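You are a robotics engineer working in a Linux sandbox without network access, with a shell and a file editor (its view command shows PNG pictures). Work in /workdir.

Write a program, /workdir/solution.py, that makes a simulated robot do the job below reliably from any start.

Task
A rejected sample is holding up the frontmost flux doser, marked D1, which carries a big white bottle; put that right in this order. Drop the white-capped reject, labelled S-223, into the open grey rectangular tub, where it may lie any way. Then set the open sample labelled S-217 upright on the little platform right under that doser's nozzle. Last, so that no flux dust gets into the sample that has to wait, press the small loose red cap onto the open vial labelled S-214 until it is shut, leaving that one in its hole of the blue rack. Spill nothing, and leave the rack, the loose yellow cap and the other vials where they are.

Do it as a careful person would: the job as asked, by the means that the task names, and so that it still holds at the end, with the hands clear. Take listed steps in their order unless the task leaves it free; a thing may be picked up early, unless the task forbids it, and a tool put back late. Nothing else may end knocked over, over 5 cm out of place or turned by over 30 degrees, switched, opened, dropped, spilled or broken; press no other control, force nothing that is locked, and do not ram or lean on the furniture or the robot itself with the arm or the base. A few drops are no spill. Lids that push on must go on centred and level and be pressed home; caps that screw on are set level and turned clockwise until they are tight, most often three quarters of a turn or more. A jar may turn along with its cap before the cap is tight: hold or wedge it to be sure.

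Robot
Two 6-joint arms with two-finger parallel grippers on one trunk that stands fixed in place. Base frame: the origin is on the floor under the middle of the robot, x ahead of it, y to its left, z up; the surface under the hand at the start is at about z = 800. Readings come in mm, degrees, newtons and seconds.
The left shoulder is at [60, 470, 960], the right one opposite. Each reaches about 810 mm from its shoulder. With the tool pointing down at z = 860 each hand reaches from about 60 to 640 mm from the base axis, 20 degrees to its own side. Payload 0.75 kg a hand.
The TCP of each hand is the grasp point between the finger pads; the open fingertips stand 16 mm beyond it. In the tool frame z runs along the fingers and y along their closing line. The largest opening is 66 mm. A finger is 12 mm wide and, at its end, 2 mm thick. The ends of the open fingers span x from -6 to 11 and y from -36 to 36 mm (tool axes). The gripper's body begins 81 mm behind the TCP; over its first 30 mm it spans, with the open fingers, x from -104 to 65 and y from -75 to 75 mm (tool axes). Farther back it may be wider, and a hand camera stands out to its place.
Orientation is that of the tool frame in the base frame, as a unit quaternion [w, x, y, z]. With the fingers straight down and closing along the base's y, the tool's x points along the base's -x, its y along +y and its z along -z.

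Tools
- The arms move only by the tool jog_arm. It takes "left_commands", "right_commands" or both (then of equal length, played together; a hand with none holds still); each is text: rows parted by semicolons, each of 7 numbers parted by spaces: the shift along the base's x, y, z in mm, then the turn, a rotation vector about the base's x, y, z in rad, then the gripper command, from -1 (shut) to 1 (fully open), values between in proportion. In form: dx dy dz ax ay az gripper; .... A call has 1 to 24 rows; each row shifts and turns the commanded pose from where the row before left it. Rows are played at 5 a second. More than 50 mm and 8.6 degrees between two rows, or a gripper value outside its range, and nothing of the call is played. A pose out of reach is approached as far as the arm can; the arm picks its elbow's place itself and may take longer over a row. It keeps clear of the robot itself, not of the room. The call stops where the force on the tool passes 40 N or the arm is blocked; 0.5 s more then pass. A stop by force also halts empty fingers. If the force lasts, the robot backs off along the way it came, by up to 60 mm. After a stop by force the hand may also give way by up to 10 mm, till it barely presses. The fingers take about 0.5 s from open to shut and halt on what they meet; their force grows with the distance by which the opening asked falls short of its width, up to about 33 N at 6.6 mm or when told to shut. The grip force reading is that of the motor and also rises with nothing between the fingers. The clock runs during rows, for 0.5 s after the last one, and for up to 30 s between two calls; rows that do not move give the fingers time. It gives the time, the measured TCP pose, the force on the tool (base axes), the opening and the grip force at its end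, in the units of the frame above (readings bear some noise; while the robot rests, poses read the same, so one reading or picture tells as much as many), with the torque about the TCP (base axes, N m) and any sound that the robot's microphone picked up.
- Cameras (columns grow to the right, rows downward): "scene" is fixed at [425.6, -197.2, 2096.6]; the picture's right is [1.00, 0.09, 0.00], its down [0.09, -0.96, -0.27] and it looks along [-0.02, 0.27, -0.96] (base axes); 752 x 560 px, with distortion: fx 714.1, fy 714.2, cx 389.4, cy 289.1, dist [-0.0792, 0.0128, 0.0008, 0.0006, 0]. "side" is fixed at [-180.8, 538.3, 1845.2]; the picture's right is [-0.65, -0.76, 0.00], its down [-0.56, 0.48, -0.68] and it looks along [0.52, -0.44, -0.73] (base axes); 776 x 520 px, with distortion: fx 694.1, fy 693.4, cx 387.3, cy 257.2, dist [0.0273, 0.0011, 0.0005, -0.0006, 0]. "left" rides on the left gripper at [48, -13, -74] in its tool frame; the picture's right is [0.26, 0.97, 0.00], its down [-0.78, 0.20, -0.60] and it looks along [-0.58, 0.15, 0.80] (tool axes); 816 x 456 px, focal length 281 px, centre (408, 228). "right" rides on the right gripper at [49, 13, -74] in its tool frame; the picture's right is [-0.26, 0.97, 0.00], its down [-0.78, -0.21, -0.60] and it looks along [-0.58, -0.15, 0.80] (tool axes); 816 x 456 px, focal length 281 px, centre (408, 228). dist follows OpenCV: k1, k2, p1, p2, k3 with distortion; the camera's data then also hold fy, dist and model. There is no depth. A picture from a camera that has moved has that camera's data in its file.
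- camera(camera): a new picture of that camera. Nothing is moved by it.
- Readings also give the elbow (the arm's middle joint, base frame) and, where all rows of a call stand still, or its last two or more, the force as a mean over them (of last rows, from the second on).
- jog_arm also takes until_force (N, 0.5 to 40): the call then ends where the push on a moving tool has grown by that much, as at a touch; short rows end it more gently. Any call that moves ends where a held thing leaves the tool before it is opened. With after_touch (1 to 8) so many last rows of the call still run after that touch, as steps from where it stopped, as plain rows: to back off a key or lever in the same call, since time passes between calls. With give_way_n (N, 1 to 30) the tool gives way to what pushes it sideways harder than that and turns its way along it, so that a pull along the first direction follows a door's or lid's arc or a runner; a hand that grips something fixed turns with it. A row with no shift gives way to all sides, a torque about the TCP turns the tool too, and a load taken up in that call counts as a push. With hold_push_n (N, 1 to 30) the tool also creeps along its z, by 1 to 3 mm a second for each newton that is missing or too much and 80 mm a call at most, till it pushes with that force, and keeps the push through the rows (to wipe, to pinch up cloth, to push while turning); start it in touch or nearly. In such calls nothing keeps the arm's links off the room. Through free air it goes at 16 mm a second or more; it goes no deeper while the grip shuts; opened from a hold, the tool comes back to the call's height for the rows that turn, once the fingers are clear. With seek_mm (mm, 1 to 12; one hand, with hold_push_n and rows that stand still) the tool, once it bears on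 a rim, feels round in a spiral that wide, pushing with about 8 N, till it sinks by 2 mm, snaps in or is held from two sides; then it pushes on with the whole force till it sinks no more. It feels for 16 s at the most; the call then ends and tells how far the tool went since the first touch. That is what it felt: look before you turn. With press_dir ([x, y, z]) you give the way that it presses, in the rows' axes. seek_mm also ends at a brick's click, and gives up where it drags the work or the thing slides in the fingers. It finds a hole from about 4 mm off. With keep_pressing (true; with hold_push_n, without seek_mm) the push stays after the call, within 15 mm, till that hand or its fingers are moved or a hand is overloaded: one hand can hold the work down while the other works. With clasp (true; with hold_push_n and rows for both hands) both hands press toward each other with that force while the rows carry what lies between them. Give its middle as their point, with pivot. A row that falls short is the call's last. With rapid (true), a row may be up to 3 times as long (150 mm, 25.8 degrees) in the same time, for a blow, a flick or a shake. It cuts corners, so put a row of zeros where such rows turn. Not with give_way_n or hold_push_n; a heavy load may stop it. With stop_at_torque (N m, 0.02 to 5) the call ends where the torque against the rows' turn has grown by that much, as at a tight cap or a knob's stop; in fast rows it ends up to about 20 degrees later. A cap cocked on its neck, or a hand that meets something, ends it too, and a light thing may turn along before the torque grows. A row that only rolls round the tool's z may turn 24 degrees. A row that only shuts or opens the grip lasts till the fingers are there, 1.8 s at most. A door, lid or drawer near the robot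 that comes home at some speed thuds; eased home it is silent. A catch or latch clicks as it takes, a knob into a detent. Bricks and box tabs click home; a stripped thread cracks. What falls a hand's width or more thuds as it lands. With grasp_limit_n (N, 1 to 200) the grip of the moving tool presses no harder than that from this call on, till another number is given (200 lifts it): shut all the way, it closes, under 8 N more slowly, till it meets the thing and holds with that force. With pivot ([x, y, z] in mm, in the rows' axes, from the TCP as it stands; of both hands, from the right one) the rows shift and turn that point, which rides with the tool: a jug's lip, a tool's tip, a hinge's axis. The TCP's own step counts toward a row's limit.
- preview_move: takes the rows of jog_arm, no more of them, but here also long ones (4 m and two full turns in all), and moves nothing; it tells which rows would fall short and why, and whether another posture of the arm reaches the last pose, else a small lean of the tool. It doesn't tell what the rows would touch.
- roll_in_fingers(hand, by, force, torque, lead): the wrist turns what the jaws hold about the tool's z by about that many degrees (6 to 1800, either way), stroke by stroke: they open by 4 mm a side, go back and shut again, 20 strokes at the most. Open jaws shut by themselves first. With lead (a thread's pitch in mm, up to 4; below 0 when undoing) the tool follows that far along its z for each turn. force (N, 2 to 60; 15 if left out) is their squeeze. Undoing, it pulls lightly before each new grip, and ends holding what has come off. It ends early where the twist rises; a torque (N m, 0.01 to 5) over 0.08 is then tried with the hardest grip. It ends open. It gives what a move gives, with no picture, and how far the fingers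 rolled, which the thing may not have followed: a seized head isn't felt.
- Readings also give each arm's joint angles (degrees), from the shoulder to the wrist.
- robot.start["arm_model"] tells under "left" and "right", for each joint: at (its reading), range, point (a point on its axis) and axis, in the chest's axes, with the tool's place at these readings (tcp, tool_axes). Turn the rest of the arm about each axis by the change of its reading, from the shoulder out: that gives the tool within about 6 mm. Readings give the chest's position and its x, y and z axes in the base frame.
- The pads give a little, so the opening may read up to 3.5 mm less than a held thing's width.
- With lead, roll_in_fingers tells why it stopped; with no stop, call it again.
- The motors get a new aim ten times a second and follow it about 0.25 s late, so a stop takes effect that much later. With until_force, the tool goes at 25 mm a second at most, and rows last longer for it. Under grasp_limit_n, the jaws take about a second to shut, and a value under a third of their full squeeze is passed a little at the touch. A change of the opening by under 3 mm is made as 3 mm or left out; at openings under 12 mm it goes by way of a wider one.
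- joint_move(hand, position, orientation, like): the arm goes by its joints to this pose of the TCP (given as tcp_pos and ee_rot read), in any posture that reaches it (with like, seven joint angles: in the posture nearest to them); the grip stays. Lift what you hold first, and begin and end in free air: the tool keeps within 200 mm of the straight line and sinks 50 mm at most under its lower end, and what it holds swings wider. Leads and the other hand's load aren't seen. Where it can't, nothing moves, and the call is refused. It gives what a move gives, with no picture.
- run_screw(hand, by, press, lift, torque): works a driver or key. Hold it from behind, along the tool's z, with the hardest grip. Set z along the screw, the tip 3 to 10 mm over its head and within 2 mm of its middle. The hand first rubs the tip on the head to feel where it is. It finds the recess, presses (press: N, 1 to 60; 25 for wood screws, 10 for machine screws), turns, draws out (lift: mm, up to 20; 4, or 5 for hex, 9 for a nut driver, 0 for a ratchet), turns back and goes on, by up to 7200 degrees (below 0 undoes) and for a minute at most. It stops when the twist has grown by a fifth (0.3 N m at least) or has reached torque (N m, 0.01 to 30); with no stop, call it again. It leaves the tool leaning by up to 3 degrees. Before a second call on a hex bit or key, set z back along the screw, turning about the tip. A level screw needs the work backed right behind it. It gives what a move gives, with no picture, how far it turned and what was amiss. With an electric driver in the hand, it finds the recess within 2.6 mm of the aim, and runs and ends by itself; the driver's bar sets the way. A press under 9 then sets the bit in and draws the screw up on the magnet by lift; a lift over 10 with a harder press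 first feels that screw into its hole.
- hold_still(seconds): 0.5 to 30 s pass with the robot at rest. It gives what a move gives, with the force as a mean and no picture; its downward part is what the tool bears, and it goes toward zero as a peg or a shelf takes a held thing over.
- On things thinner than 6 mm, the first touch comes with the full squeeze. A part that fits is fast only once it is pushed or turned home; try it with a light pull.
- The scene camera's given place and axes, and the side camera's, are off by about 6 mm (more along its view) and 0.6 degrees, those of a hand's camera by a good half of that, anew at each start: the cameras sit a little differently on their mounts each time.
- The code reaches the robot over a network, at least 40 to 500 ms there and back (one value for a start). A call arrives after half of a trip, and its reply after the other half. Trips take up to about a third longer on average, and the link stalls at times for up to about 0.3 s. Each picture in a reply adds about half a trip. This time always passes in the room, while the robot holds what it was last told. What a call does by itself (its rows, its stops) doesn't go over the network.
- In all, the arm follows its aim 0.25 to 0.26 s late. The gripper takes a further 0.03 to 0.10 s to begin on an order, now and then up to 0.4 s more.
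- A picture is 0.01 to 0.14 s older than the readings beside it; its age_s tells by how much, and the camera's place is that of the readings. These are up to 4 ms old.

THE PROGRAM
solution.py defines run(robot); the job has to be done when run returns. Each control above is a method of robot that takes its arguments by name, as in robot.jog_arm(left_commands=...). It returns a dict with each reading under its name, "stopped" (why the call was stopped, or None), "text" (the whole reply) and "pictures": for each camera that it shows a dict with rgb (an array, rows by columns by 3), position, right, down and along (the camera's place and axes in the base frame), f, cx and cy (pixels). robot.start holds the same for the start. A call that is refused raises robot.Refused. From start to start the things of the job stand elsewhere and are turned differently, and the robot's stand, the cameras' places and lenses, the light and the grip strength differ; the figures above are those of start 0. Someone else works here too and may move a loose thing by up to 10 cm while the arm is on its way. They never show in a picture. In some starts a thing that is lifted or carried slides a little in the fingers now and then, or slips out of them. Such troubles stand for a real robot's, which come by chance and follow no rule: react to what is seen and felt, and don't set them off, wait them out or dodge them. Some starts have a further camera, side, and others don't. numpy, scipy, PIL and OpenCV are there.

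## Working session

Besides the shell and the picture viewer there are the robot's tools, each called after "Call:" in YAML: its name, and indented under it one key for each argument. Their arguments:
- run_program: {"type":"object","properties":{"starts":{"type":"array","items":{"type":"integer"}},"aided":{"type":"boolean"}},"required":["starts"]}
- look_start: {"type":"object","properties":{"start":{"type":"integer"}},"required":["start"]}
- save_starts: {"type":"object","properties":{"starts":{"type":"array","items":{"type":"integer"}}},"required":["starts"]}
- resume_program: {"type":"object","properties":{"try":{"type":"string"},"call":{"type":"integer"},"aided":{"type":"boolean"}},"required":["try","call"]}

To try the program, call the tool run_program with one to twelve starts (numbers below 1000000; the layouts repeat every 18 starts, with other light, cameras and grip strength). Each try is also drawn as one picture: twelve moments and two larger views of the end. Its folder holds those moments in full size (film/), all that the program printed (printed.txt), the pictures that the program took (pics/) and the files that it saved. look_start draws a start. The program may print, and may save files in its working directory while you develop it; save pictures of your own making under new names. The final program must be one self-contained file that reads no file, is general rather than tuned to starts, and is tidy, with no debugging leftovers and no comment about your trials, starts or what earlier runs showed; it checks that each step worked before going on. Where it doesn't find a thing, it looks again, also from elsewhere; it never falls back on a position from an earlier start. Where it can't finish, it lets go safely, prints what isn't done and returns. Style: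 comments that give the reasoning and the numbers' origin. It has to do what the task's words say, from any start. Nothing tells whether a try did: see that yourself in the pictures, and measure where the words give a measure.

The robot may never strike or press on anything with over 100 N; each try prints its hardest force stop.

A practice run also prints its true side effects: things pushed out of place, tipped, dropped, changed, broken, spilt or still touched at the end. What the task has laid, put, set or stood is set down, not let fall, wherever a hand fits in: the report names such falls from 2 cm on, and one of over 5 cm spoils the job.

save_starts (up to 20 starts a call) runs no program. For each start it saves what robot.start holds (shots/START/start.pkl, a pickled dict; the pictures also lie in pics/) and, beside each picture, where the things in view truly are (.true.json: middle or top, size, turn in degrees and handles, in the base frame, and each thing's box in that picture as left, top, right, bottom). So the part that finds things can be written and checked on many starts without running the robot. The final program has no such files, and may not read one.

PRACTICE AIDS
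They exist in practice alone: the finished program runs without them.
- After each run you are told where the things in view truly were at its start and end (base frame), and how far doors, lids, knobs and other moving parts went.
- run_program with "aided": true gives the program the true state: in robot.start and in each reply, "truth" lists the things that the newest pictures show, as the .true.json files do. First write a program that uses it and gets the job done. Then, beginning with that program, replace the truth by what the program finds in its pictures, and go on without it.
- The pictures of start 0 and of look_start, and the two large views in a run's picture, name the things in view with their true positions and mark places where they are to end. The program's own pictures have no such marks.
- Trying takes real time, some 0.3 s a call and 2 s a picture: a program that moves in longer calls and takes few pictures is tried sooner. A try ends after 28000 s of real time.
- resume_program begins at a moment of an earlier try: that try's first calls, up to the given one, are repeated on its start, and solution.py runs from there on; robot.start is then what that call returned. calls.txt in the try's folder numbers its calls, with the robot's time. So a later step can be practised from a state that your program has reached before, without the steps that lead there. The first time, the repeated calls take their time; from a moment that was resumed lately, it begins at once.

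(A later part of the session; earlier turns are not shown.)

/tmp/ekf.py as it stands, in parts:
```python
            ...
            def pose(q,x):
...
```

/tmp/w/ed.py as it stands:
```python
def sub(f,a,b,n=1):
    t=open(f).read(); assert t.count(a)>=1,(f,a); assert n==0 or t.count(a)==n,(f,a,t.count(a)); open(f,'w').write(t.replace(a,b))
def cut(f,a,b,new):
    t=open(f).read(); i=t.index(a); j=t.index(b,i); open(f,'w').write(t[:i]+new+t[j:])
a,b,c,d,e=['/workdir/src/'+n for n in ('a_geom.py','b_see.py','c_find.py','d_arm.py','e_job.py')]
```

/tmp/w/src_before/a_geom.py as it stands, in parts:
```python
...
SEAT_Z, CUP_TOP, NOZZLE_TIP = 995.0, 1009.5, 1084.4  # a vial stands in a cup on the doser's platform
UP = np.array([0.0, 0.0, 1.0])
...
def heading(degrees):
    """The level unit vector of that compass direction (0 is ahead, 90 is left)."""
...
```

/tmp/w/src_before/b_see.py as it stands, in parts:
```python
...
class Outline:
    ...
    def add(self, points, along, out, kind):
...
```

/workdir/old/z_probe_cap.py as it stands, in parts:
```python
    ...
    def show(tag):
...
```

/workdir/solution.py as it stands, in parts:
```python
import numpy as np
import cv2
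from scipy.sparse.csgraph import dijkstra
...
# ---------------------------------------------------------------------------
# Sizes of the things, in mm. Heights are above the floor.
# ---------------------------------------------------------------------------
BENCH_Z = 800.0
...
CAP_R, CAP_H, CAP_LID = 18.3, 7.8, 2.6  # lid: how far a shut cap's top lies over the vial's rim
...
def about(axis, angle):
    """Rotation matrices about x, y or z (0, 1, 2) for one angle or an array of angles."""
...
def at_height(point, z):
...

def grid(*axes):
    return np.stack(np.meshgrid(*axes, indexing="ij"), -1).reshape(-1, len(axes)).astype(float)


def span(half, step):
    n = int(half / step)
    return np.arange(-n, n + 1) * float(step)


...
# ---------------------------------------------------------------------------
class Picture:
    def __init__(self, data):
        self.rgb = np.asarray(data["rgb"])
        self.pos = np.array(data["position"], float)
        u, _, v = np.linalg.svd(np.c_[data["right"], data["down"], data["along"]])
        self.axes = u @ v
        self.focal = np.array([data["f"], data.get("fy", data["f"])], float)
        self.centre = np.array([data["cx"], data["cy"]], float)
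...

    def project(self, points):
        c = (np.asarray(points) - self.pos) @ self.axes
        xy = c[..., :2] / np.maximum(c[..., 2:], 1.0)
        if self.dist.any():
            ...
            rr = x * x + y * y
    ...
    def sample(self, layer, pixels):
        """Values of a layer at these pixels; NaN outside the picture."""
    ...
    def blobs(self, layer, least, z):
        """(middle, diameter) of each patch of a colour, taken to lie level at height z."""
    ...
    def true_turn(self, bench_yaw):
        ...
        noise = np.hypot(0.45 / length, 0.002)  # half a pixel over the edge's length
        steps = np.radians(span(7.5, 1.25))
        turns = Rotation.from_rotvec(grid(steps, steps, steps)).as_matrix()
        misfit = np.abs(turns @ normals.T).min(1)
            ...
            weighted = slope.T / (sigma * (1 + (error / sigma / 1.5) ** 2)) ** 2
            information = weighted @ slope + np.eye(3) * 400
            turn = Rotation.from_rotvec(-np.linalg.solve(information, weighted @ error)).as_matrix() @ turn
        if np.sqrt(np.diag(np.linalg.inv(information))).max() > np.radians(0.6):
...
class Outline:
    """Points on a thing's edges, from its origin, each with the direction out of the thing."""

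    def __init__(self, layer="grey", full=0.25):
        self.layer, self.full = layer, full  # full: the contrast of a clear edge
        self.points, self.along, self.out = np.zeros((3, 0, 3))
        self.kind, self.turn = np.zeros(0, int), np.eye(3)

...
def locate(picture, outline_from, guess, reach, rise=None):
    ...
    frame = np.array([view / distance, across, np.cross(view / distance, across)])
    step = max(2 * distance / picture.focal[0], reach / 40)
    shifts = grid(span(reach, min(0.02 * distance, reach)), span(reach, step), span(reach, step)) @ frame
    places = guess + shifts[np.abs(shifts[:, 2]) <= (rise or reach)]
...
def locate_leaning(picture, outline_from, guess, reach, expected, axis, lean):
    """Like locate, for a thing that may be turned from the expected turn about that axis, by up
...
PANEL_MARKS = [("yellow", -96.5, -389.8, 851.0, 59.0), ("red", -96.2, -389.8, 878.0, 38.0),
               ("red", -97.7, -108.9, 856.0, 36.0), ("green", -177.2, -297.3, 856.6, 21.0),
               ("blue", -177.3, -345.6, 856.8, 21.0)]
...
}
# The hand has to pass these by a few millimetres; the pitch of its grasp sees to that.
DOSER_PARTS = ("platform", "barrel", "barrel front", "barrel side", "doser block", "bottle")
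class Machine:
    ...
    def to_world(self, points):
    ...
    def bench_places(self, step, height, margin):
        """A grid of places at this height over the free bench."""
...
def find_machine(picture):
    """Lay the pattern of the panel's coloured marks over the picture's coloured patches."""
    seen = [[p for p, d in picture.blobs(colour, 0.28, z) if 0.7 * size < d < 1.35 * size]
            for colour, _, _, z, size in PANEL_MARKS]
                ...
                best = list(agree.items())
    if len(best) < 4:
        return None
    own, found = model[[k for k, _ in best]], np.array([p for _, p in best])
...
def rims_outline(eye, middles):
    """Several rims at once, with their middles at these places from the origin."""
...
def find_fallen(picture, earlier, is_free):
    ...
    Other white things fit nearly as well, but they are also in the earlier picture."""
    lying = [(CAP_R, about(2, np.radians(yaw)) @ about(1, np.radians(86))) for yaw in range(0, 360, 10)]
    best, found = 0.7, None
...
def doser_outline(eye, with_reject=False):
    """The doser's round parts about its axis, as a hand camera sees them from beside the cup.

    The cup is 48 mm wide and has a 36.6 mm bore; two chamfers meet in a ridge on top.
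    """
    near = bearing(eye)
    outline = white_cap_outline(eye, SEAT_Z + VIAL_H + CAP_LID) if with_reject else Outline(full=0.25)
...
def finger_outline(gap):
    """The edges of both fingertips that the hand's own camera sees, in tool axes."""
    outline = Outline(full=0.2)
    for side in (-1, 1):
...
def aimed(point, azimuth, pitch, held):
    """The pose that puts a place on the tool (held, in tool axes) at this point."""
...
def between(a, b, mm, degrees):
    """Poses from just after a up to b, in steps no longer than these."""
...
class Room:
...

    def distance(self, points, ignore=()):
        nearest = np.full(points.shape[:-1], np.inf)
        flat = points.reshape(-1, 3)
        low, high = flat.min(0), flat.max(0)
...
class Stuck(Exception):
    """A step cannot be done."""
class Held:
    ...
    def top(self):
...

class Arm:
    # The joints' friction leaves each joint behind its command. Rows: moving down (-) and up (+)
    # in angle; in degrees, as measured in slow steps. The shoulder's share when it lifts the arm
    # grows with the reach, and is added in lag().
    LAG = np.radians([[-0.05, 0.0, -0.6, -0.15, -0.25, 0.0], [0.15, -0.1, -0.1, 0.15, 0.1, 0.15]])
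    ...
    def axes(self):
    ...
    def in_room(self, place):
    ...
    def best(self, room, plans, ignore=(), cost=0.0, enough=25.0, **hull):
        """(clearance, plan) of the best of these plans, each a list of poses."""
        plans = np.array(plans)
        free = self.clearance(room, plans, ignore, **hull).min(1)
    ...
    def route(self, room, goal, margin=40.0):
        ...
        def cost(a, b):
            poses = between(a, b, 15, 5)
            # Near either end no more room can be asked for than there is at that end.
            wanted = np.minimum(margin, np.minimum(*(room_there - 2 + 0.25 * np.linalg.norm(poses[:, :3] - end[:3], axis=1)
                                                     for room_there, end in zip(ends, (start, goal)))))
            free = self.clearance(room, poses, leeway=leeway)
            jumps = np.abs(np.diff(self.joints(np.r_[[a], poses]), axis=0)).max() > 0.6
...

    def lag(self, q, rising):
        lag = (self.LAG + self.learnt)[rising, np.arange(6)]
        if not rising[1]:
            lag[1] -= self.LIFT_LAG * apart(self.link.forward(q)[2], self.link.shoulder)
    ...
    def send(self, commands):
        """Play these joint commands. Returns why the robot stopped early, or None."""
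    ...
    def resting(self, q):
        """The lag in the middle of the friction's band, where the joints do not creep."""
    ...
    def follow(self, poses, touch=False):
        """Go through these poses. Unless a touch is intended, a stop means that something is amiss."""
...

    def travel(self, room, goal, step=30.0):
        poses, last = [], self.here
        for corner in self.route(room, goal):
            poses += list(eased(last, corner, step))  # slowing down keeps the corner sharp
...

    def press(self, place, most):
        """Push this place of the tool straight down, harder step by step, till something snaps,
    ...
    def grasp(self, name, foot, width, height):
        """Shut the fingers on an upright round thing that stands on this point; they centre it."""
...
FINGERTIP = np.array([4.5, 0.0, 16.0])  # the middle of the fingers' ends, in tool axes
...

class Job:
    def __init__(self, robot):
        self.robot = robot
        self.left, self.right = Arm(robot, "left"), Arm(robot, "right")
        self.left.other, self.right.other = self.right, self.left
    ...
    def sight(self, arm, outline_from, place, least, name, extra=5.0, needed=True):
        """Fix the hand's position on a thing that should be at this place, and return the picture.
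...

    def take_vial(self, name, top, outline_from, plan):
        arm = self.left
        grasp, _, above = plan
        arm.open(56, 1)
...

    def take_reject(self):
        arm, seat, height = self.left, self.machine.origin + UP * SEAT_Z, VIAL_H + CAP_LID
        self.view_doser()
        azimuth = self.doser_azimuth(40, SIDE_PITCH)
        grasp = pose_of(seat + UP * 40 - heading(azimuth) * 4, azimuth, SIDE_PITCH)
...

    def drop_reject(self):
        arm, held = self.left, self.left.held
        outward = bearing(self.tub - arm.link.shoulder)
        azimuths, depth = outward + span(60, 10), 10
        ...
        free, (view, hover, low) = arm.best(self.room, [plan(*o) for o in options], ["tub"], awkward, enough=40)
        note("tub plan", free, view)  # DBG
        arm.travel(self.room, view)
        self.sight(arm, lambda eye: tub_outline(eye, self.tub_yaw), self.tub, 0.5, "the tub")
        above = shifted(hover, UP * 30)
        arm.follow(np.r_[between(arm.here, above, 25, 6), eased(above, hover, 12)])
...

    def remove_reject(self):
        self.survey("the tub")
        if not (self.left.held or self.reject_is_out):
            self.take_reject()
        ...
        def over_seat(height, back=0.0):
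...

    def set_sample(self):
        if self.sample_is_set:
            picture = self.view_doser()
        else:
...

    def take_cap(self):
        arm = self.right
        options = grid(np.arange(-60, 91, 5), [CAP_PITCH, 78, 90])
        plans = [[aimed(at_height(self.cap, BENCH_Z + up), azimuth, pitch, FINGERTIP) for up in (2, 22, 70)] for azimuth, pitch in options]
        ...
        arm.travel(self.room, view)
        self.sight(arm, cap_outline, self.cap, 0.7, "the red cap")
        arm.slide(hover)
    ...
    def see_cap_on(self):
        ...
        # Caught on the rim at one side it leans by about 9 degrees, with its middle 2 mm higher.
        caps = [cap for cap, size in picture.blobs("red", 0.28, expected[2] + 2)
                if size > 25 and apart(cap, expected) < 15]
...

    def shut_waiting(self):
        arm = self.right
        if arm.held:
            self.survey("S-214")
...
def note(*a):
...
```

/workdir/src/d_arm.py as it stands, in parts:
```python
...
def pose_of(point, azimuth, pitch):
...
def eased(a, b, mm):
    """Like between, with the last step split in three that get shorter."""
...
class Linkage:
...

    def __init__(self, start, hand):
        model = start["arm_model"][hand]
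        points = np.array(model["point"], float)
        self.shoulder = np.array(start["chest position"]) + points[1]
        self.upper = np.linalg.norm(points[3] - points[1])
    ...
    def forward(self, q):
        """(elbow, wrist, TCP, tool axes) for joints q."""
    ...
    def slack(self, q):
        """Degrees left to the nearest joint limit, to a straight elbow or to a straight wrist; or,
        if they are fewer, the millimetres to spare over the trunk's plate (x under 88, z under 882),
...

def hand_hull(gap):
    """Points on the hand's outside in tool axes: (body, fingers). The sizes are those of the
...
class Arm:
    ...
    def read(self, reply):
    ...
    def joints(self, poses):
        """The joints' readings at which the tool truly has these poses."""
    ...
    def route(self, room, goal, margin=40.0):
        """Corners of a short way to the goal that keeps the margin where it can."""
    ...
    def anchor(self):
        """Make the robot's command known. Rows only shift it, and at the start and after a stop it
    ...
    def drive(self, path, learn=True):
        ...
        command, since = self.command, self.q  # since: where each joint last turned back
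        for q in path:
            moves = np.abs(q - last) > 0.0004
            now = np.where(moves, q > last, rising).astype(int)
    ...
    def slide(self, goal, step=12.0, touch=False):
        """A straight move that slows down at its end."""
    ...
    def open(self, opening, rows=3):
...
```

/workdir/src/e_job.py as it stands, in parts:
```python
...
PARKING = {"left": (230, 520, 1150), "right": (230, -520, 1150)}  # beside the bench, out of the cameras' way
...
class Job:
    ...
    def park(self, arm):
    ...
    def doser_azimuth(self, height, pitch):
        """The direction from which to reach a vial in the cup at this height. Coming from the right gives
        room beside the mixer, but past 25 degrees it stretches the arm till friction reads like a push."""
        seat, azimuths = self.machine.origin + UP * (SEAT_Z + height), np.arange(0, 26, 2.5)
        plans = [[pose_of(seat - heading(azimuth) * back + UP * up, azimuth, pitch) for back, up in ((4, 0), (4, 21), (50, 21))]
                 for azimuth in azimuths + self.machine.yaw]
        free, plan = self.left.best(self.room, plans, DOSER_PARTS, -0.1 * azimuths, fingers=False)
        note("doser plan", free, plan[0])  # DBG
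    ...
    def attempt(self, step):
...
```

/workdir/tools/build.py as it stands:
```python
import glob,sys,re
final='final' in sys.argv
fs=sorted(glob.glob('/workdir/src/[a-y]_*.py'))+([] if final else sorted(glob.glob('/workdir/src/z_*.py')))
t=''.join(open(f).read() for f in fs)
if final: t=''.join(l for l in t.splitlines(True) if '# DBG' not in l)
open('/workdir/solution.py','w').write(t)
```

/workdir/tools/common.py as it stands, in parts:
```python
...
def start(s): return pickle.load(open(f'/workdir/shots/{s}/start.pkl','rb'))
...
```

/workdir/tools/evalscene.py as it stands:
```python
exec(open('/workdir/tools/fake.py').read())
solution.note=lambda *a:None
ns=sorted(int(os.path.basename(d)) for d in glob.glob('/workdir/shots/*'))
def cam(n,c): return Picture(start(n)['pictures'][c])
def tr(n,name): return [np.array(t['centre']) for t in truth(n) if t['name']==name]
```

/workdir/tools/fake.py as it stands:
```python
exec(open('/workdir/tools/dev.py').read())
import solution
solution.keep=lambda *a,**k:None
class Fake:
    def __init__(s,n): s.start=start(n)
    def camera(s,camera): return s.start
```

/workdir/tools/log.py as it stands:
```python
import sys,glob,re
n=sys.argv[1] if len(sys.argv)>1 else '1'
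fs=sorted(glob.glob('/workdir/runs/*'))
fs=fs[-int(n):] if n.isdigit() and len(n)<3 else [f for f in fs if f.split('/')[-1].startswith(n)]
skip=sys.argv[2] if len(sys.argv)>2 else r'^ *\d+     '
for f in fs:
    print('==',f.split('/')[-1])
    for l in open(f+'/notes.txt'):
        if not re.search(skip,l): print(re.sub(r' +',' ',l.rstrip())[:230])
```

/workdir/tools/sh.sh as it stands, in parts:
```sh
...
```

```bash
cd /workdir && head -c 900 runs/034_start14412/calls.txt; echo; python3 - <<'EOF'
import glob,re,numpy as np
for r in sorted(glob.glob('runs/035*')):
    for l in open(r+'/notes.txt'):
        m=re.search(r'follow (\w+).* F \[([^\]]*)\]',l)
        if m and np.linalg.norm(np.array(m.group(2).split(),float))>29: print(r[-6:],l.strip()[:130])
EOF
tools/sh.sh 035_start104815 "turn|fix|fing|picture|  press" | sed -n '/cap in hand/,$p' | cut -c1-125 | head -60
```

```text
1 1.3 s joint_move
2 2.2 s joint_move
3 3.4 s jog_arm
4 4.3 s joint_move
5 5.3 s joint_move
6 6.4 s jog_arm
7 7.4 s joint_move
8 8.3 s joint_move
9 11.5 s jog_arm
10 13.6 s jog_arm
11 13.8 s camera
12 17.6 s jog_arm
13 23.9 s jog_arm
14 24.8 s jog_arm
15 25.0 s camera
16 28.1 s jog_arm
17 28.3 s camera
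18 31.4 s jog_arm
19 31.6 s camera
20 35.9 s jog_arm
21 39.6 s jog_arm
22 41.0 s jog_arm
23 42.7 s jog_arm
24 45.2 s jog_arm
25 45.5 s camera
26 49.0 s jog_arm
27 52.0 s jog_arm
28 53.7 s jog_arm
29 55.4 s jog_arm
30 56.4 s joint_move
31 58.1 s jog_arm
32 62.9 s jog_arm
33 63.1 s camera
34 66.4 s camera
35 71.7 s camera
36 76.2 s jog_arm
37 81.7 s jog_arm
38 82.0 s camera
39 84.7 s jog_arm
40 87.2 s jog_arm
41 88.5 s jog_arm
42 90.3 s jog_arm
43 94.0 s jog_arm
44 99.9 s jog_arm
45 100.1 s camera
46 107.0 s jog_arm
47 107.3 s camera
48 110.5 s jog_arm
49 110.7 s camera
50 112.9 s jog_arm
51
100807 24     follow left [ 696.2  228.5 1035.    17.3   25. ] err [-0.8  1.3 -1.4] F [-25.5  17.3  -4. ] gap 66.10
100807 35     follow left [ 648.1  213.6 1052.4   17.6   25.4] err [-1.4  1.6  2.9] F [ 24.1 -18.    0.9] gap 28.40
100807 147     follow left [ 695.2  227.6 1064.8   17.3   25.2] err [-0.1  1.4 -2.4] F [-27.   18.9  -6.6] gap 29.20
100807 151     follow left [ 696.9  227.9 1039.8   17.3   25.3] err [-0.3  1.   5. ] F [ 29.1 -21.1   2.6] gap 29.20
100807 157     follow left [ 644.   213.7 1058.2   17.8   24.5] err [0.3 0.9 3.4] F [ 24.  -17.1   0.9] gap 50.00
103823 25     follow left [ 712.3  212.2 1035.    17.3   25. ] err [ 0.2 -1.5 -2.5] F [-24.   17.3  -4. ] gap 66.00
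103823 35     follow left [ 713.1  211.7 1049.2   17.3   25. ] err [ 0.8 -0.2 -0.8] F [-25.5  17.4  -4.3] gap 28.60
103823 114     follow left [ 710.8  211.6 1065.    17.3   24.9] err [ 0.6 -0.3 -3. ] F [-25.3  17.2  -7. ] gap 29.90
104815 170     follow right [561.9 -78.  967.4  45.2  65. ] err [-0.1 -1.1 -4.7] F [-27.4 -20.6  -7.9] gap 56.10
104815 220     follow right [564.7 -75.2 930.9  45.2  64. ] err [-1.   2.4 -1.6] F [-23.9 -19.9  -4.3] gap 35.40
104815 248     follow right [565.9 -73.7 895.2  45.2  63.5] err [-0.7 -1.3 -1.8] F [-23.1 -17.7  -2.1] gap 35.40
104815 262     follow right [565.9 -73.7 888.2  45.2  63.5] err [-1.6  1.4  1.1] F [24.5 20.2 -0.1] gap 35.40
104815 273     follow right [566.5 -75.2 886.5  45.2  63.5] err [-1.6  1.5 -0.9] F [25.  19.8 -1.7] gap 35.40
105826 23     follow left [ 693.6  272.8 1035.    22.3   25. ] err [ 1.1 -0.  -0.1] F [-26.2  16.6  -4.5] gap 65.90
105826 31     follow left [ 691.9  273.5 1054.4   22.4   25.2] err [1.  0.2 2.7] F [-24.9  16.8  -5.8] gap 28.50
105826 35     follow left [ 646.5  254.4 1053.6   22.4   25.1] err [ 1.4  1.1 -0.7] F [ 24.3 -16.5   2.1] gap 28.50
105826 96     follow left [ 692.3  272.3 1063.6   22.3   25. ] err [-0.3  0.1 -1.4] F [-27.2  16.6  -6.9] gap 29.40
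106822 105     follow left [ 751.2  367.3 1060.4   20.1   25. ] err [-0.3 -0.3 -1.9] F [-27.7   9.   -5.9] gap 28.90
212 cap in hand [ 6.4 0. 10.3] F [ 1.3 1.6 -1.5]
215 follow right [352.1 22. 886.4 60. 65. ] err [-1.6 2.2 2.5] F [-0.9 -1.4 -9.1] gap 35.40
215 rack plan 41.38 [561.7 -78.2 877.4 45.2 64. ]
220 follow right [564.7 -75.2 930.9 45.2 64. ] err [-1. 2.4 -1.6] F [-23.9 -19.9 -4.3] gap 35.40
220 sight S-214 0.96 [ 2.5 -1.2 0.5] reach 15
222 follow right [564.7 -75.2 910.9 45.2 64. ] err [ 0.2 0. -0.4] F [5.1 4. 6.7] gap 35.40
222 sight S-214 0.68 [0. 0.1 0. ] reach 7
222 gauge 0.84 top [ 1.8 -0.2 -0.3] lean 1.70
222 held [ 7.7 -0.3 10.7] 63.46
222 cap gauge
225 follow right [565.1 -74.5 893.8 45.2 63.5] err [-0.6 0.3 -0.5] F [4. 3.3 6.4] gap 35.40
225 settled
227 follow right [565.1 -74.5 886.8 45.2 63.5] err [-0.8 0.6 -1. ] F [0.3 0.4 5.4] gap 35.40
227 down [-1. 0.8 -1. ]
229 follow right [565.8 -75. 894.6 45.2 63.5] err [0.1 0.5 1.6] F [ 0.6 2.1 -8.5] gap 35.40
229 settled
232 follow right [565.8 -75. 887.6 45.2 63.5] err [ 1. -1.4 -1.8] F [4.4 3.7 7.2] gap 35.40
232 down [ 1.8 -2.2 -1. ]
234 follow right [564.5 -73.5 895.3 45.2 63.5] err [ 2. -2.3 -0.6] F [-1.4 -1.3 -8.5] gap 35.40
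237 trim 3 err [-0.1 -1.2 -0.6]
241 trim 3 err [ 0.7 -0.5 0.4]
245 trim 3 err [-0. -0.5 0.6]
245 settled
247 follow right [564.5 -73.5 888.3 45.2 63.5] err [-1.4 -0.7 -1.3] F [0.4 1.1 5.6] gap 35.40
247 down [-2. 0.3 0.2]
248 follow right [565.9 -73.7 895.2 45.2 63.5] err [-0.7 -1.3 -1.8] F [-23.1 -17.7 -2.1] gap 35.40
252 trim 3 err [-1.5 -0.9 -0.7]
256 trim 3 err [0.2 1.8 1.7]
259 trim 3 err [ 0.2 -0.2 -0.9]
259 settled
262 follow right [565.9 -73.7 888.2 45.2 63.5] err [-1.6 1.4 1.1] F [24.5 20.2 -0.1] gap 35.40
262 down [-0.8 2.2 2.4]
264 follow right [566.5 -75.2 893.5 45.2 63.5] err [ 0.3 -1.9 0.6] F [ 8. 4.3 -7.3] gap 35.40
267 trim 3 err [-1.8 -1.1 0.5]
270 trim 3 err [ 0.7 0.3 -0.4]
270 settled
273 follow right [566.5 -75.2 886.5 45.2 63.5] err [-1.6 1.5 -0.9] F [25. 19.8 -1.7] gap 35.40
273 down [-0.2 0.7 -1.3]
277 follow right [565.1 -74.5 911.8 45.2 63.5] err [-1.9 -1.3 -2.5] F [-1.1 -1.1 -9. ] gap 44.40
277 cap lies 1.00 [-0.1 0.7 0.8]
281 follow right [563.9 -75.3 893. 45.2 63.5] err [-1.9 1.6 -0.3] F [6.2 5.1 6.3] gap 0.00
285 trim 3 err [1. 1.9 2.1]
288 trim 3 err [-0.6 -0.7 1.2]
291 follow right [563.9 -75.3 885. 45.2 63.5] err [-0.6 -0.1 3. ] F [-0.9 -1.8 7. ] gap 0.00
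294 !! heard: snap
298 follow right [564. -75.9 912. 45.2 63.5] err [-1.9 -2.1 -2.8] F [-2.8 -1.6 -9.1] gap 0.00
299 cap lies 0.96 [-0.8 0.5 -0.8]
302 follow right [564. -75.9 939. 45.2 63.5] err [ 0. -0.4 -1.3] F [ 2.4 1.4 -8.7] gap 49.50
307 follow right [ 230. -520. 1150. 0. 90.] err [ 2. -0.2 -0.9] F [ 3. 1.4 -10.2] gap 49.50
```

```bash
cd /workdir && cat > src/z_probe.py <<'EOF'


def run(robot):
    job = Job(robot); arm = job.left
    print(robot.start["left_joint angles"], robot.start["arm_model"]["left"]["range"], np.degrees(arm.q))
    job.left.anchor(); job.right.anchor()
    print('anchored', arm.read_joints, np.degrees(arm.command))
    goal = pose_of(PARKING['left'], 0, 90)
    way = arm.route(job.room, goal); print(arm.here, way, np.degrees(arm.joints(np.r_[[arm.here], eased(arm.here, way[0], 30)]))[:5])
    job.attempt(lambda: job.park(arm))
    arm = job.right
    job.park(arm)
    for r in (600, 660, 690, 710, 720, 728, 700, 660):
        p = pose_of(arm.link.shoulder + heading(5) * r + UP * 130, 5, 25)
        try:
            arm.slide(p, 20)
        except Again as e:
            print('AGAIN', e)
        print(r, 'elbow %.0f' % np.degrees(arm.q[2]), arm.force, '%.0f' % np.linalg.norm(arm.force), arm.reply['stopped'])
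    for r in (735, 742, 748, 755, 730):
        p = pose_of(arm.link.shoulder + heading(5) * r + UP * 130, 5, 25)
        try:
            arm.slide(p, 20)
        except Again as e:
            print('AGAIN', e)
        print(r, 'elbow %.0f' % np.degrees(arm.q[2]), arm.force, '%.0f' % np.linalg.norm(arm.force), arm.reply['stopped'])
EOF
python3 tools/build.py
```

```text
(no output)
```

Call:
run_program:
  starts: [14412]
  aided: true

```text
start 14412: the program ran to its end; ended at 46 s after 24 calls; force stops 0; side effects: none; picture: runs/036_start14412/film.png
truly, at the start (base frame, mm): rejected sample vial middle [706.0, 320.0, 1026.0], turned -90.0 degrees; reject tub middle [235.0, 190.0, 856.0], turned -91.0 degrees; sample vial middle [350.0, 179.0, 831.0], turned -144.0 degrees; first doser stand top [706.0, 320.0, 995.0], turned -90.0 degrees; sample vial middle [419.0, -172.0, 835.0], turned -90.0 degrees; jar lid middle [433.0, -475.0, 859.0], turned -90.0 degrees; front mixer clamp middle [471.0, 434.0, 1268.0], turned to 0.0 degrees (shut 0.0, open 155.0); jar lid middle [433.0, -390.0, 859.0], turned -90.0 degrees; front mixer cup middle [481.0, 433.0, 1206.0], turned to 0.0 degrees (shut 0.0, open 360.0); limestone jar middle [433.0, -475.0, 831.0], turned -90.0 degrees; iron ore jar middle [433.0, -390.0, 831.0], turned -90.0 degrees; vial cap middle [419.0, -256.0, 865.0], turned -90.0 degrees; vial cap middle [350.0, -300.0, 804.0], turned -90.0 degrees; dosed sample vial middle [419.0, -256.0, 835.0], turned -90.0 degrees; sample spoon middle [468.0, -565.0, 807.0], turned 0.0 degrees; sponge middle [448.0, -650.0, 816.0]
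truly, at the end (base frame, mm): rejected sample vial middle [706.0, 320.0, 1026.0], turned -90.0 degrees; reject tub middle [235.0, 190.0, 856.0], turned -91.0 degrees; sample vial middle [350.0, 179.0, 831.0], turned -144.0 degrees; first doser stand top [706.0, 320.0, 995.0], turned -90.0 degrees; sample vial middle [419.0, -172.0, 835.0], turned -90.0 degrees; front mixer cup middle [481.0, 433.0, 1206.0], turned to 0.0 degrees (shut 0.0, open 360.0); front mixer clamp middle [471.0, 434.0, 1268.0], turned to 0.0 degrees (shut 0.0, open 155.0); porcelain crucible middle [633.0, -500.0, 820.0], turned -90.0 degrees; bench scale middle [623.0, -350.0, 809.0], turned -90.0 degrees; loom dust cap middle [954.0, -638.0, 918.0], turned -90.0 degrees; porcelain crucible middle [558.0, -500.0, 820.0], turned -90.0 degrees; bench scale tare button middle [537.0, -405.0, 819.0], slid to -0.0 (shut 0.0, open 2.0); steel sample cup middle [653.0, -195.0, 820.0], turned -90.0 degrees; used vial middle [1008.0, -724.0, 967.0], turned -20.0 degrees; steel sample cup middle [568.0, -190.0, 820.0], turned -90.0 degrees; jar lid middle [433.0, -390.0, 859.0], turned -90.0 degrees
truly, parts that move: front mixer clamp turns from 0 (shut) to 155 (open) degrees: 0 at the start, 0 to 0 on the way, 0 at the end; front mixer cup turns from 0 (shut) to 360 (open) degrees: 0 at the start, 0 to 0 on the way, 0 at the end; bench scale tare button slides from 0 (shut) to 2 (open) mm: -0 at the start, -0 to -0 on the way, -0 at the end
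[-49.3, -10.0, 0.0, 43.6, 0.0, 118.3, -49.4] [[-175.0, 175.0], [-104.0, 70.0], [0.0, 0.0], [2.0, 178.0], [-175.0, 175.0], [-105.0, 126.0], [-175.0, 175.0]] [ 49.3   1.1  32.5  -0.  118.1  49.4]
anchored [-49.3, -10.0, 0.0, 43.5, 0.0, 118.4, -49.4] [ 49.4   0.4  32.2  -0.  118.   49.5]
[ 233.7  672.  1339.9    3.6   69.5] [array([ 230.,  520., 1150.,    0.,   90.])] [[ 62.3  21.5   0.  -30.3 143.6  31.8]
 [ 58.6   7.4  27.8 -20.4 132.3  40. ]
 [ 54.5   0.6  41.2 -15.7 127.1  41. ]
 [ 50.   -4.4  51.2 -12.1 123.3  40.1]
 [ 45.1  -8.6  59.6  -9.  120.3  38. ]]
600 elbow 78 [-16.3  -2.8  -1.6] 17 None
660 elbow 60 [-21.3  -1.6  -5.3] 22 None
690 elbow 48 [-25.   -2.1  -6.4] 26 None
710 elbow 40 [-27.9  -1.7  -7.9] 29 None
720 elbow 34 [-30.4  -3.7  -8.4] 32 None
728 elbow 28 [-31.9  -2.8  -9. ] 33 None
700 elbow 44 [30.8  2.2  4.7] 31 None
660 elbow 60 [24.7  2.6  4.3] 25 None
735 elbow 23 [-33.6  -3.4  -9. ] 35 None
742 elbow 15 [-30.8  -2.8  -8.6] 32 None
748 elbow 6 [-14.3  -1.6  -1.5] 14 None
755 elbow 5 [-9.2 -0.9  2.5] 10 None
730 elbow 27 [38.1  3.7  7.6] 39 None
```

```bash
cd /tmp/w && mv /workdir/src/z_probe.py /tmp/w/z_probe_stretch.py && python3 /workdir/tools/build.py && cat > t15.py <<'EOF'
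exec(open('/workdir/tools/evalscene.py').read())
seen={}
for n in ns:
    s=start(n)
    for h in ('left','right'):
        k=(h,tuple(np.round(np.array(s[h+'_tcp_pos'])/15).astype(int)*15))
        seen.setdefault(k,[]).append((n,s[h+'_joint angles']))
for k,v in sorted(seen.items()): print(k[0],np.array(k[1]),len(v),sorted({n%18 for n,_ in v}),v[0][1])
EOF
python3 t15.py | cut -c1-190
```

```text
left [ 180  705 1200] 6 [2] [-63.6, -9.7, 0.0, 72.5, -0.1, 118.7, -63.8]
left [ 180  720 1230] 1 [2] [-63.7, -7.1, 0.0, 65.1, 0.0, 123.5, -63.7]
left [ 210  690 1215] 1 [1] [-57.5, -10.7, 0.0, 71.8, 0.0, 118.8, -57.6]
left [ 210  705 1200] 4 [1] [-57.5, -9.3, 0.0, 72.0, -0.2, 118.6, -57.7]
left [ 225  675 1200] 4 [11] [-51.4, -11.0, 0.0, 73.0, -0.2, 118.5, -51.4]
left [ 225  675 1215] 8 [0, 11] [-49.8, -11.0, 0.0, 72.5, -0.2, 118.7, -49.7]
left [ 240  660 1200] 1 [9] [-45.3, -11.2, 0.0, 73.2, -0.2, 118.3, -45.3]
left [ 240  660 1215] 2 [6, 8] [-46.3, -11.1, 0.0, 72.9, -0.1, 118.5, -46.3]
left [ 240  675 1200] 5 [5, 10, 12] [-48.3, -9.5, 0.0, 72.5, -0.1, 118.4, -48.3]
left [ 240  675 1215] 2 [12] [-49.2, -11.1, 0.0, 72.7, -0.2, 118.4, -49.2]
left [ 270  315 1215] 1 [2] [35.7, -10.0, 0.0, 71.4, 0.0, 119.2, 35.6]
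left [ 285  300 1215] 2 [2] [36.0, -7.7, 0.0, 68.9, 0.1, 119.3, 36.0]
left [ 300  285 1215] 1 [1] [36.9, -2.0, 0.0, 62.5, -0.1, 120.0, 36.8]
left [ 300  465 1155] 80 [0, 3, 4, 5, 6, 7, 8, 9, 10, 11, 12, 13, 14, 15, 16, 17] [0.1, -19.2, 0.0, 90.9, -0.1, 108.9, 0.1]
left [ 315  315 1215] 1 [2] [31.1, -5.3, 0.0, 66.4, 0.1, 119.5, 31.0]
right [ 255 -150 1215] 3 [17] [59.5, 13.9, 0.0, 41.1, 0.0, 125.5, 59.5]
right [ 270 -225 1215] 1 [14] [48.9, -0.5, 0.0, 60.6, -0.1, 120.3, 48.8]
right [ 285 -210 1215] 9 [13, 14, 17] [49.1, 8.0, 0.0, 49.5, 0.1, 122.9, 49.1]
right [ 285 -195 1215] 1 [14] [49.2, 8.6, 0.0, 48.8, -0.1, 123.1, 49.1]
right [ 300 -465 1155] 93 [0, 1, 2, 3, 4, 5, 6, 7, 8, 9, 10, 11, 12, 15, 16] [0.0, -19.3, 0.0, 90.7, -0.1, 108.9, -0.1]
right [ 300 -195 1215] 9 [3, 4, 7, 13, 17] [49.5, 12.3, 0.0, 43.5, 0.0, 124.8, 49.4]
right [ 300 -180 1215] 3 [3, 4, 14] [49.5, 13.3, 0.0, 41.9, 0.0, 125.3, 49.4]
```

```bash
cd /workdir && python3 - <<'EOF'
exec(open('/tmp/w/ed.py').read())
sub(d,'''    """

    def __init__(self, start, hand):
        model''','''    """
    # Plans keep within these angles: 5 degrees or more inside the joints' ends, and 14 degrees
    # from a straight elbow or wrist, near which small moves of the tool need large ones of the joints.
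    LOW, HIGH = np.radians([[-150, -80, 14, -170, 14, -170], [150, 78, 138, 170, 121, 170]])

    def __init__(self, start, hand):
        model''')
cut(d,'''        """Degrees left to the nearest joint limit''','''def hand_hull''','''        """Degrees left to the nearest of the joints' limits or, if they are fewer, the millimetres to
        spare over the trunk's plate (x under 88, z under 882), from which the robot keeps the wrist 55 mm."""
        over_trunk = np.linalg.norm(np.maximum(self.forward(q)[1][..., ::2] - [88, 882], 0), axis=-1) - 55
        return np.minimum(np.degrees(np.minimum(q - self.LOW, self.HIGH - q)).min(-1), over_trunk)


''')
sub(d,'''        for q in path:
            moves''','''        for q in np.clip(path, self.link.LOW - 0.05, self.link.HIGH + 0.05):  # never to the joints' very ends
            moves''')
cut(e,'''        """The direction from which to reach a vial in the cup''','''        plans = [[pose_of(seat''','''        """The direction from which to reach a vial in the cup at this height. The farther from the right,
        the more room beside the mixer; but the straighter the elbow, whose friction then reads like a push."""
        seat, azimuths = self.machine.origin + UP * (SEAT_Z + height), np.arange(10, 26, 2.5)
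''')
sub(e,'DOSER_PARTS, -0.1 * azimuths, fingers=False)','DOSER_PARTS, 0.1 * azimuths, enough=35, fingers=False)')
EOF
python3 tools/build.py; cd /tmp/w; cat > t16.py <<'EOF'
exec(open('/workdir/tools/evalscene.py').read())
done=set()
for n in ns:
    if n%18 in done: continue
    done.add(n%18); j=Job(Fake(n)); out=[]
    solution.note=lambda *a: out.append(a)
    az=j.doser_azimuth(48,25); p=out[-1][2]
    print('L%d az %.1f free %.0f elbow %.0f |'%(n%18,az-j.machine.yaw,out[-1][1],np.degrees(j.left.joints(p)[2])),end=' ')
EOF
python3 t16.py
```

```text
L0 az 20.0 free 40 elbow 47 | L1 az 22.5 free 48 elbow 66 | L2 az 22.5 free 48 elbow 47 | L3 az 15.0 free 16 elbow 24 | L4 az 20.0 free 40 elbow 38 | L5 az 20.0 free 40 elbow 46 | L6 az 20.0 free 40 elbow 41 | L7 az 20.0 free 33 elbow 27 | L8 az 20.0 free 40 elbow 50 | L9 az 20.0 free 40 elbow 49 | L10 az 20.0 free 40 elbow 34 | L11 az 20.0 free 40 elbow 59 | L12 az 20.0 free 40 elbow 57 | L13 az 20.0 free 35 elbow 29 | L14 az 20.0 free 33 elbow 22 | L15 az 20.0 free 40 elbow 50 | L16 az 17.5 free 33 elbow 28 | L17 az 15.0 free 20 elbow 25 | 
```

```bash
cd /workdir && python3 tools/build.py final && awk 'length>120{print FILENAME":"FNR": "length": "$0}' solution.py; python3 - <<'EOF'
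import ast,re,collections
src=open('/workdir/solution.py').read(); t=ast.parse(src)
names=set()
for n in ast.walk(t):
    if isinstance(n,(ast.FunctionDef,ast.ClassDef)): names.add(n.name)
    if isinstance(n,ast.Name) and isinstance(n.ctx,ast.Store) and n.id.isupper(): names.add(n.id)
    if isinstance(n,ast.Attribute) and isinstance(n.ctx,ast.Store): names.add(n.attr)
print('used once:',[x for x in names if len(re.findall(r'\b'+x+r'\b',src))<2])
for f in ast.walk(t):
    if isinstance(f,ast.FunctionDef):
        st={n.id for n in ast.walk(f) if isinstance(n,ast.Name) and isinstance(n.ctx,ast.Store)}|{a.arg for a in f.args.args}
        ld={n.id for n in ast.walk(f) if isinstance(n,ast.Name) and isinstance(n.ctx,ast.Load)}
        u=st-ld-{'_','self'}
        if u: print(f.name,u)
print([f.name for f in ast.walk(t) if isinstance(f,(ast.FunctionDef,ast.ClassDef)) and not ast.get_docstring(f) and f.end_lineno-f.lineno>7])
EOF
```

```text
solution.py:617: 121:         for a, b, out, n in (((8.4, 3.8, 15), (14, 15, -12), (1, 0, 0), 12), ((6.9, 0, 16), (-0.1, 0, 16), (0, 0, 1), 6),
solution.py:976: 123:             wanted = np.minimum(margin, np.minimum(*(room_there - 2 + 0.25 * np.linalg.norm(poses[:, :3] - end[:3], axis=1)
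solution.py:1352: 129:             share, top, turn = locate_leaning(picture, outline_from, arm.in_room(held.top), reach, upright, arm.axes[:, 1], lean)
solution.py:1392: 125:             free, (down, hover, above) = arm.best(self.room, plans, ["bench"], 0.02 * np.abs(azimuths - arm.pose[3]), gap=56)
solution.py:1407: 122:         return self.sight(self.left, lambda eye: doser_outline(eye, with_reject), self.machine.origin, least, "D1", **how)
solution.py:1413: 128:         plans = [[pose_of(seat - heading(azimuth) * back + UP * up, azimuth, pitch) for back, up in ((4, 0), (4, 21), (50, 21))]
solution.py:1598: 123:             arm.follow(np.r_[between(arm.here, over_seat(17), 1.5, 1), eased(over_seat(17), over_seat(-4), 4)], touch=True)
solution.py:1626: 139:         plans = [[aimed(at_height(self.cap, BENCH_Z + up), azimuth, pitch, FINGERTIP) for up in (2, 22, 70)] for azimuth, pitch in options]
solution.py:1642: 130:         arm.send([arm.q + 0.3 * arm.resting(arm.q) + 0.7 * arm.lag(arm.q, np.array([1, 0, 0, 1, 0, 1])) * [0, 1, 1, 0, 1, 0]] * 2)
solution.py:1660: 121:         self.sight(arm, lambda eye: rims_outline(eye, self.rims - self.waiting), self.waiting, 0.6, "the rack", extra=20)
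used once: []
drop_reject {'free'}
['Picture', 'Arm', 'Job', 'run', '__init__', 'project', 'distance', '__init__', 'read', '__init__', 'take_vial', 'take_reject', 'drop_reject', 'remove_reject', 'set_sample', 'take_cap', 'shut_waiting', 'cost']
```

```bash
cd /workdir && grep -h "tub plan" runs/02[7-9]*/notes.txt runs/03*/notes.txt | awk '{print int($4)}' | sort -n | uniq -c | tr '\n' ';'; echo; grep -h "cap plan" runs/02[7-9]*/notes.txt runs/03*/notes.txt | awk '{print int($4)}' | sort -n | uniq -c | tr -s ' ' | tr '\n' ';'; python3 - <<'EOF'
exec(open('/tmp/w/ed.py').read())
sub(a,'''import numpy as np
''','''"""Clear flux doser D1: drop reject S-223 into the tub, stand S-217 under the nozzle, shut S-214.

The left arm does the first two steps and the right arm the third.

The fixed cameras place the things to a centimetre or two, and the arms' readings are off by as
much, while the doser's cup leaves 3 mm of play and the cap 2 mm. So the fixed cameras only tell
where to go. There, the hand's own camera fits the outline of the thing at hand to its picture, and
a Kalman filter turns each fit into a correction of the arm's readings. Every move is planned
against a model of the machine, which is placed by the coloured marks on its control panel.

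A step that meets something unexpected (a thing moved, slipped or askew) raises Again: the hand
backs out, the bench is looked over anew and the step goes on from what is found.

Units are mm, degrees and newtons in the robot's base frame, unless a comment says otherwise.
"""
import numpy as np
''')
sub(a,'''# Sizes of the things, in mm. Heights are above the floor.
''','''# Sizes of the things, as measured in close pictures. Names in _Z, _TOP and _TIP are above the floor.
''')
sub(a,'''def grid(*axes):
''','''def grid(*axes):
    """All combinations of these values, one to a row."""
''')
sub(a,'''def span(half, step):
''','''def span(half, step):
    """The multiples of step from -half to half."""
''')

sub(b,'''class Picture:
''','''class Picture:
    """A camera's picture with its geometry, and layers that bring out brightness and each colour."""

''')
sub(b,'''    def project(self, points):
''','''    def project(self, points):
        """The pixels at which these points show. The distortion is OpenCV's, and only holds near the picture."""
''')
sub(b,'''        steps = np.radians(span(7.5, 1.25))
''','''        # Vote among the turns that the readings' error allows (up to 6 degrees), then refine the winner.
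        steps = np.radians(span(7.5, 1.25))
''')
sub(b,'''            information = weighted @ slope + np.eye(3) * 400
''','''            information = weighted @ slope + np.eye(3) * 400  # known to 0.05 rad beforehand
''')
sub(b,'''    """Points on a thing's edges, from its origin, each with the direction out of the thing."""
''','''    """Points on a thing's edges, from its origin, each with the direction out of the thing.

    How well it fits is told as the share of its points that lie on clear edges: 0.8 or more for a
    thing in plain view, less by what the fingers hide, and 0.3 to 0.5 at best on other clutter.
    """
''')
sub(b,'''    step = max(2 * distance / picture.focal[0], reach / 40)
''','''    # Steps of two pixels across the view; along it, of 2 % of the distance, which changes the size as little.
    step = max(2 * distance / picture.focal[0], reach / 40)
''')

sub(c,'''# The hand has to pass these''','''COLOURED = 0.28  # a colour's layer stays under 0.15 on grey things, and is over 0.4 on things of that colour
# The hand has to pass these''')
sub(c,'picture.blobs(colour, 0.28, z)','picture.blobs(colour, COLOURED, z)',2)
sub(e,'picture.blobs("red", 0.28,','picture.blobs("red", COLOURED,')
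sub(c,'''    if len(best) < 4:
''','''    if len(best) < 4:  # one of the five may be hidden
''')
sub(c,'''    """The edges of both fingertips that the hand's own camera sees, in tool axes."""
''','''    """The edges of both fingertips that the hand's own camera sees, in tool axes. They were
    traced in its pictures; y counts outward from the pad."""
''')
sub(c,'''        for a, b, out, n in (((8.4, 3.8, 15), (14, 15, -12), (1, 0, 0), 12), ((6.9, 0, 16), (-0.1, 0, 16), (0, 0, 1), 6),
''','''        for a, b, out, n in (((8.4, 3.8, 15), (14, 15, -12), (1, 0, 0), 12),
                             ((6.9, 0, 16), (-0.1, 0, 16), (0, 0, 1), 6),
''')
sub(c,'''    The cup is 48 mm wide and has a 36.6 mm bore; two chamfers meet in a ridge on top.
''','''    The cup is 48 mm wide and has a 36.6 mm bore; two chamfers meet in a ridge on top.
    The nozzle over it is 11.4 mm wide, and comes out of a barrel of 60 mm.
''')
sub(c,'''    lying = [(CAP_R, about(2, np.radians(yaw)) @ about(1, np.radians(86))) for yaw''','''    # Lying, it leans by 4 degrees, as the cap is wider than the glass.
    lying = [(CAP_R, about(2, np.radians(yaw)) @ about(1, np.radians(86))) for yaw''')

sub(d,'''        """Distance""",''','',0) if False else None
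sub(d,'''    def distance(self, points, ignore=()):
''','''    def distance(self, points, ignore=()):
        """From each point to the nearest box; below 0 inside one, and 120 at most."""
''')
sub(d,'''class Arm:
''','''class Arm:
    """One arm: where its hand truly is, which ways are free, and how to get it there despite its soft joints."""

''')
sub(d,'''            poses = between(a, b, 15, 5)
            # Near either end no more room can be asked for than there is at that end.
            wanted = np.minimum(margin, np.minimum(*(room_there - 2 + 0.25 * np.linalg.norm(poses[:, :3] - end[:3], axis=1)
                                                     for room_there, end in zip(ends, (start, goal)))))
''','''            """A straight move's length in steps, and more where it passes closer than the margin."""
            poses = between(a, b, 15, 5)
            # Near either end no more room can be asked for than there is at that end.
            from_ends = np.linalg.norm(poses[:, None, :3] - [start[:3], goal[:3]], axis=2)
            wanted = np.minimum(margin, (ends - 2 + 0.25 * from_ends).min(1))
''')
sub(d,'''        """(clearance, plan) of the best of these plans, each a list of poses."""
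''','''        """(clearance, plan) of the best of these plans, each a list of poses. Clearance counts up to
        `enough`, and distance from the joints' limits up to 20 degrees; `cost` is taken off, in mm."""
''')
sub(d,'''    def press(self, place, most):''','''    def unload(self):
        """Like relax, but with the three bending joints near the end of their friction's band at
        which they would lift the hand, so that it rests with next to no weight."""
        lifting = self.lag(self.q, np.zeros(6, int)) + [0, 0, 0, 0, 0, 0]
        self.send([self.q + 0.3 * self.resting(self.q) + 0.7 * lifting * [0, 1, 1, 0, 1, 0]] * 2)

    def press(self, place, most):''')
sub(d,'self.lag(self.q, np.zeros(6, int)) + [0, 0, 0, 0, 0, 0]','self.lag(self.q, np.zeros(6, int)) * [0, 1, 1, 0, 1, 0]')
sub(d,'0.7 * lifting * [0, 1, 1, 0, 1, 0]]','0.7 * lifting]')
sub(d,'''    def lag(self, q, rising):
''','''    def lag(self, q, rising):
        """By how much each joint's command has to lead it, as it moves up (1) or down (0) in angle."""
''')
sub(d,'''    def travel(self, room, goal, step=30.0):
''','''    def travel(self, room, goal, step=30.0):
        """Go round the obstacles, at 150 mm a second."""
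''')

sub(e,'''class Job:
''','''class Job:
    """What is known of the bench, and the three steps. Each step can be begun again at any point."""

''')
sub(e,'''            share, top, turn = locate_leaning(picture, outline_from, arm.in_room(held.top), reach, upright, arm.axes[:, 1], lean)
''','''            share, top, turn = locate_leaning(picture, outline_from, arm.in_room(held.top), reach,
                                              upright, arm.axes[:, 1], lean)
''')
sub(e,'''            free, (down, hover, above) = arm.best(self.room, plans, ["bench"], 0.02 * np.abs(azimuths - arm.pose[3]), gap=56)
''','''            awkward = 0.02 * np.abs(azimuths - arm.pose[3])
            free, (down, hover, above) = arm.best(self.room, plans, ["bench"], awkward, gap=56)
''')
sub(e,'''        return self.sight(self.left, lambda eye: doser_outline(eye, with_reject), self.machine.origin, least, "D1", **how)
''','''        return self.sight(self.left, lambda eye: doser_outline(eye, with_reject), self.machine.origin,
                          least, "D1", **how)
''')
sub(e,'''        plans = [[pose_of(seat - heading(azimuth) * back + UP * up, azimuth, pitch) for back, up in ((4, 0), (4, 21), (50, 21))]
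                 for azimuth in azimuths + self.machine.yaw]
''','''        plans = [[pose_of(seat - heading(azimuth) * back + UP * up, azimuth, pitch)
                  for back, up in ((4, 0), (4, 21), (50, 21))] for azimuth in azimuths + self.machine.yaw]
''')
sub(e,'''            arm.follow(np.r_[between(arm.here, over_seat(17), 1.5, 1), eased(over_seat(17), over_seat(-4), 4)], touch=True)
''','''            way_down = np.r_[between(arm.here, over_seat(17), 1.5, 1), eased(over_seat(17), over_seat(-4), 4)]
            arm.follow(way_down, touch=True)
''')
sub(e,'''        plans = [[aimed(at_height(self.cap, BENCH_Z + up), azimuth, pitch, FINGERTIP) for up in (2, 22, 70)] for azimuth, pitch in options]
''','''        plans = [[aimed(at_height(self.cap, BENCH_Z + up), azimuth, pitch, FINGERTIP) for up in (2, 22, 70)]
                 for azimuth, pitch in options]
''')
cut(e,'        arm.send([arm.q + 0.3','        self.sight(arm, cap_outline','        arm.unload()\n')
sub(e,'''        self.sight(arm, lambda eye: rims_outline(eye, self.rims - self.waiting), self.waiting, 0.6, "the rack", extra=20)
''','''        middles = self.rims - self.waiting
        self.sight(arm, lambda eye: rims_outline(eye, middles), self.waiting, 0.6, "the rack", extra=20)
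''')
sub(e,'''        note("tub plan", free, view)  # DBG
''','''        note("tub plan", free, view)  # DBG
        if free < 0:
            raise Stuck("the tub is out of reach")
''')
sub(e,'''    def take_vial(self, name, top, outline_from, plan):
''','''    def take_vial(self, name, top, outline_from, plan):
        """Take a vial from the bench, after a look from above and one from just over the grasp."""
''')
sub(e,'''    def take_reject(self):
''','''    def take_reject(self):
        """Take it by its glass, midway between the cup's edge and its cap. The TCP stays 4 mm short of
        the vial's axis, so that the pads' broad part holds it."""
''')
sub(e,'''    def drop_reject(self):
''','''    def drop_reject(self):
        """Let it go with its foot inside the opening, so that it cannot bounce off the rim."""
''')
sub(e,'''    def remove_reject(self):
''','''    def remove_reject(self):
        """The step is only done once the reject is seen in the tub."""
''')
sub(e,'''    def set_sample(self):
''','''    def set_sample(self):
        """The step is only done once S-217's rim is seen where it is when the vial stands in the cup."""
''')
sub(e,'''    def take_cap(self):
''','''    def take_cap(self):
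        """Take it between the very fingertips, which leaves its underside free for the vial's rim."""
''')
sub(e,'''    def shut_waiting(self):
''','''    def shut_waiting(self):
        """The step is only done once the cap is heard to snap and is seen on the vial."""
''')
EOF
python3 tools/build.py final; awk 'length>120{print FILENAME":"FNR": "length": "$0}' solution.py; python3 -c "import solution"; cd /tmp/w; cat > t17.py <<'EOF'
exec(open('/workdir/tools/evalscene.py').read())
G=[];R=[]
for n in ns[::3]:
    p=cam(n,'scene'); m=find_machine(p)
    if not m: continue
    pl=m.bench_places(12,0,20)
    G.append([np.nanpercentile(p.sample(c,p.project(pl)),85) for c in ('red','green','blue','yellow')])
    R.append([p.sample(c,p.project(m.to_world([[x,y,z]])+[[0,0,0],[0,20*(s>50),0]]))[1] for c,x,y,z,s in PANEL_MARKS])
np.set_printoptions(precision=2); print(np.nanmax(G,0),np.nanmin(R,0),np.nanmedian(R,0))
EOF
python3 t17.py
```

```text
      1 38;      3 39;      3 40;      1 41;      1 42;      1 44;      3 45;      2 62;      4 64;      1 65;      3 67;     42 68;
 1 14; 2 16; 1 17; 1 18; 3 24; 5 25; 2 26; 3 27; 3 28; 1 29; 1 32; 3 33; 1 39; 3 41; 3 42; 2 43; 1 48; 1 49; 1 50; 1 55; 1 64; 1 66; 5 68;[0.06 0.09 0.03 0.11] [0.06 0.67 0.48 0.46 0.42] [0.67 0.69 0.69 0.51 0.45]
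```

```bash
cd /workdir && python3 - <<'EOF'
exec(open('/tmp/w/ed.py').read())
sub(e,'''the vial's axis, so that the pads' broad part holds it."""''','''the vial's axis, which keeps the hand's body that much farther from the barrel."""''')
sub(b,'0.3 to 0.5 at best on other clutter','0.3 to 0.55 on mere clutter')
print([(s,s%18) for s in (200000,201009,202019,203012,204023,205032,206041,207050,208059,209068)])
EOF
python3 tools/build.py; python3 -c "import solution"
```

```text
[(200000, 2), (201009, 3), (202019, 5), (203012, 8), (204023, 11), (205032, 12), (206041, 13), (207050, 14), (208059, 15), (209068, 16)]
```

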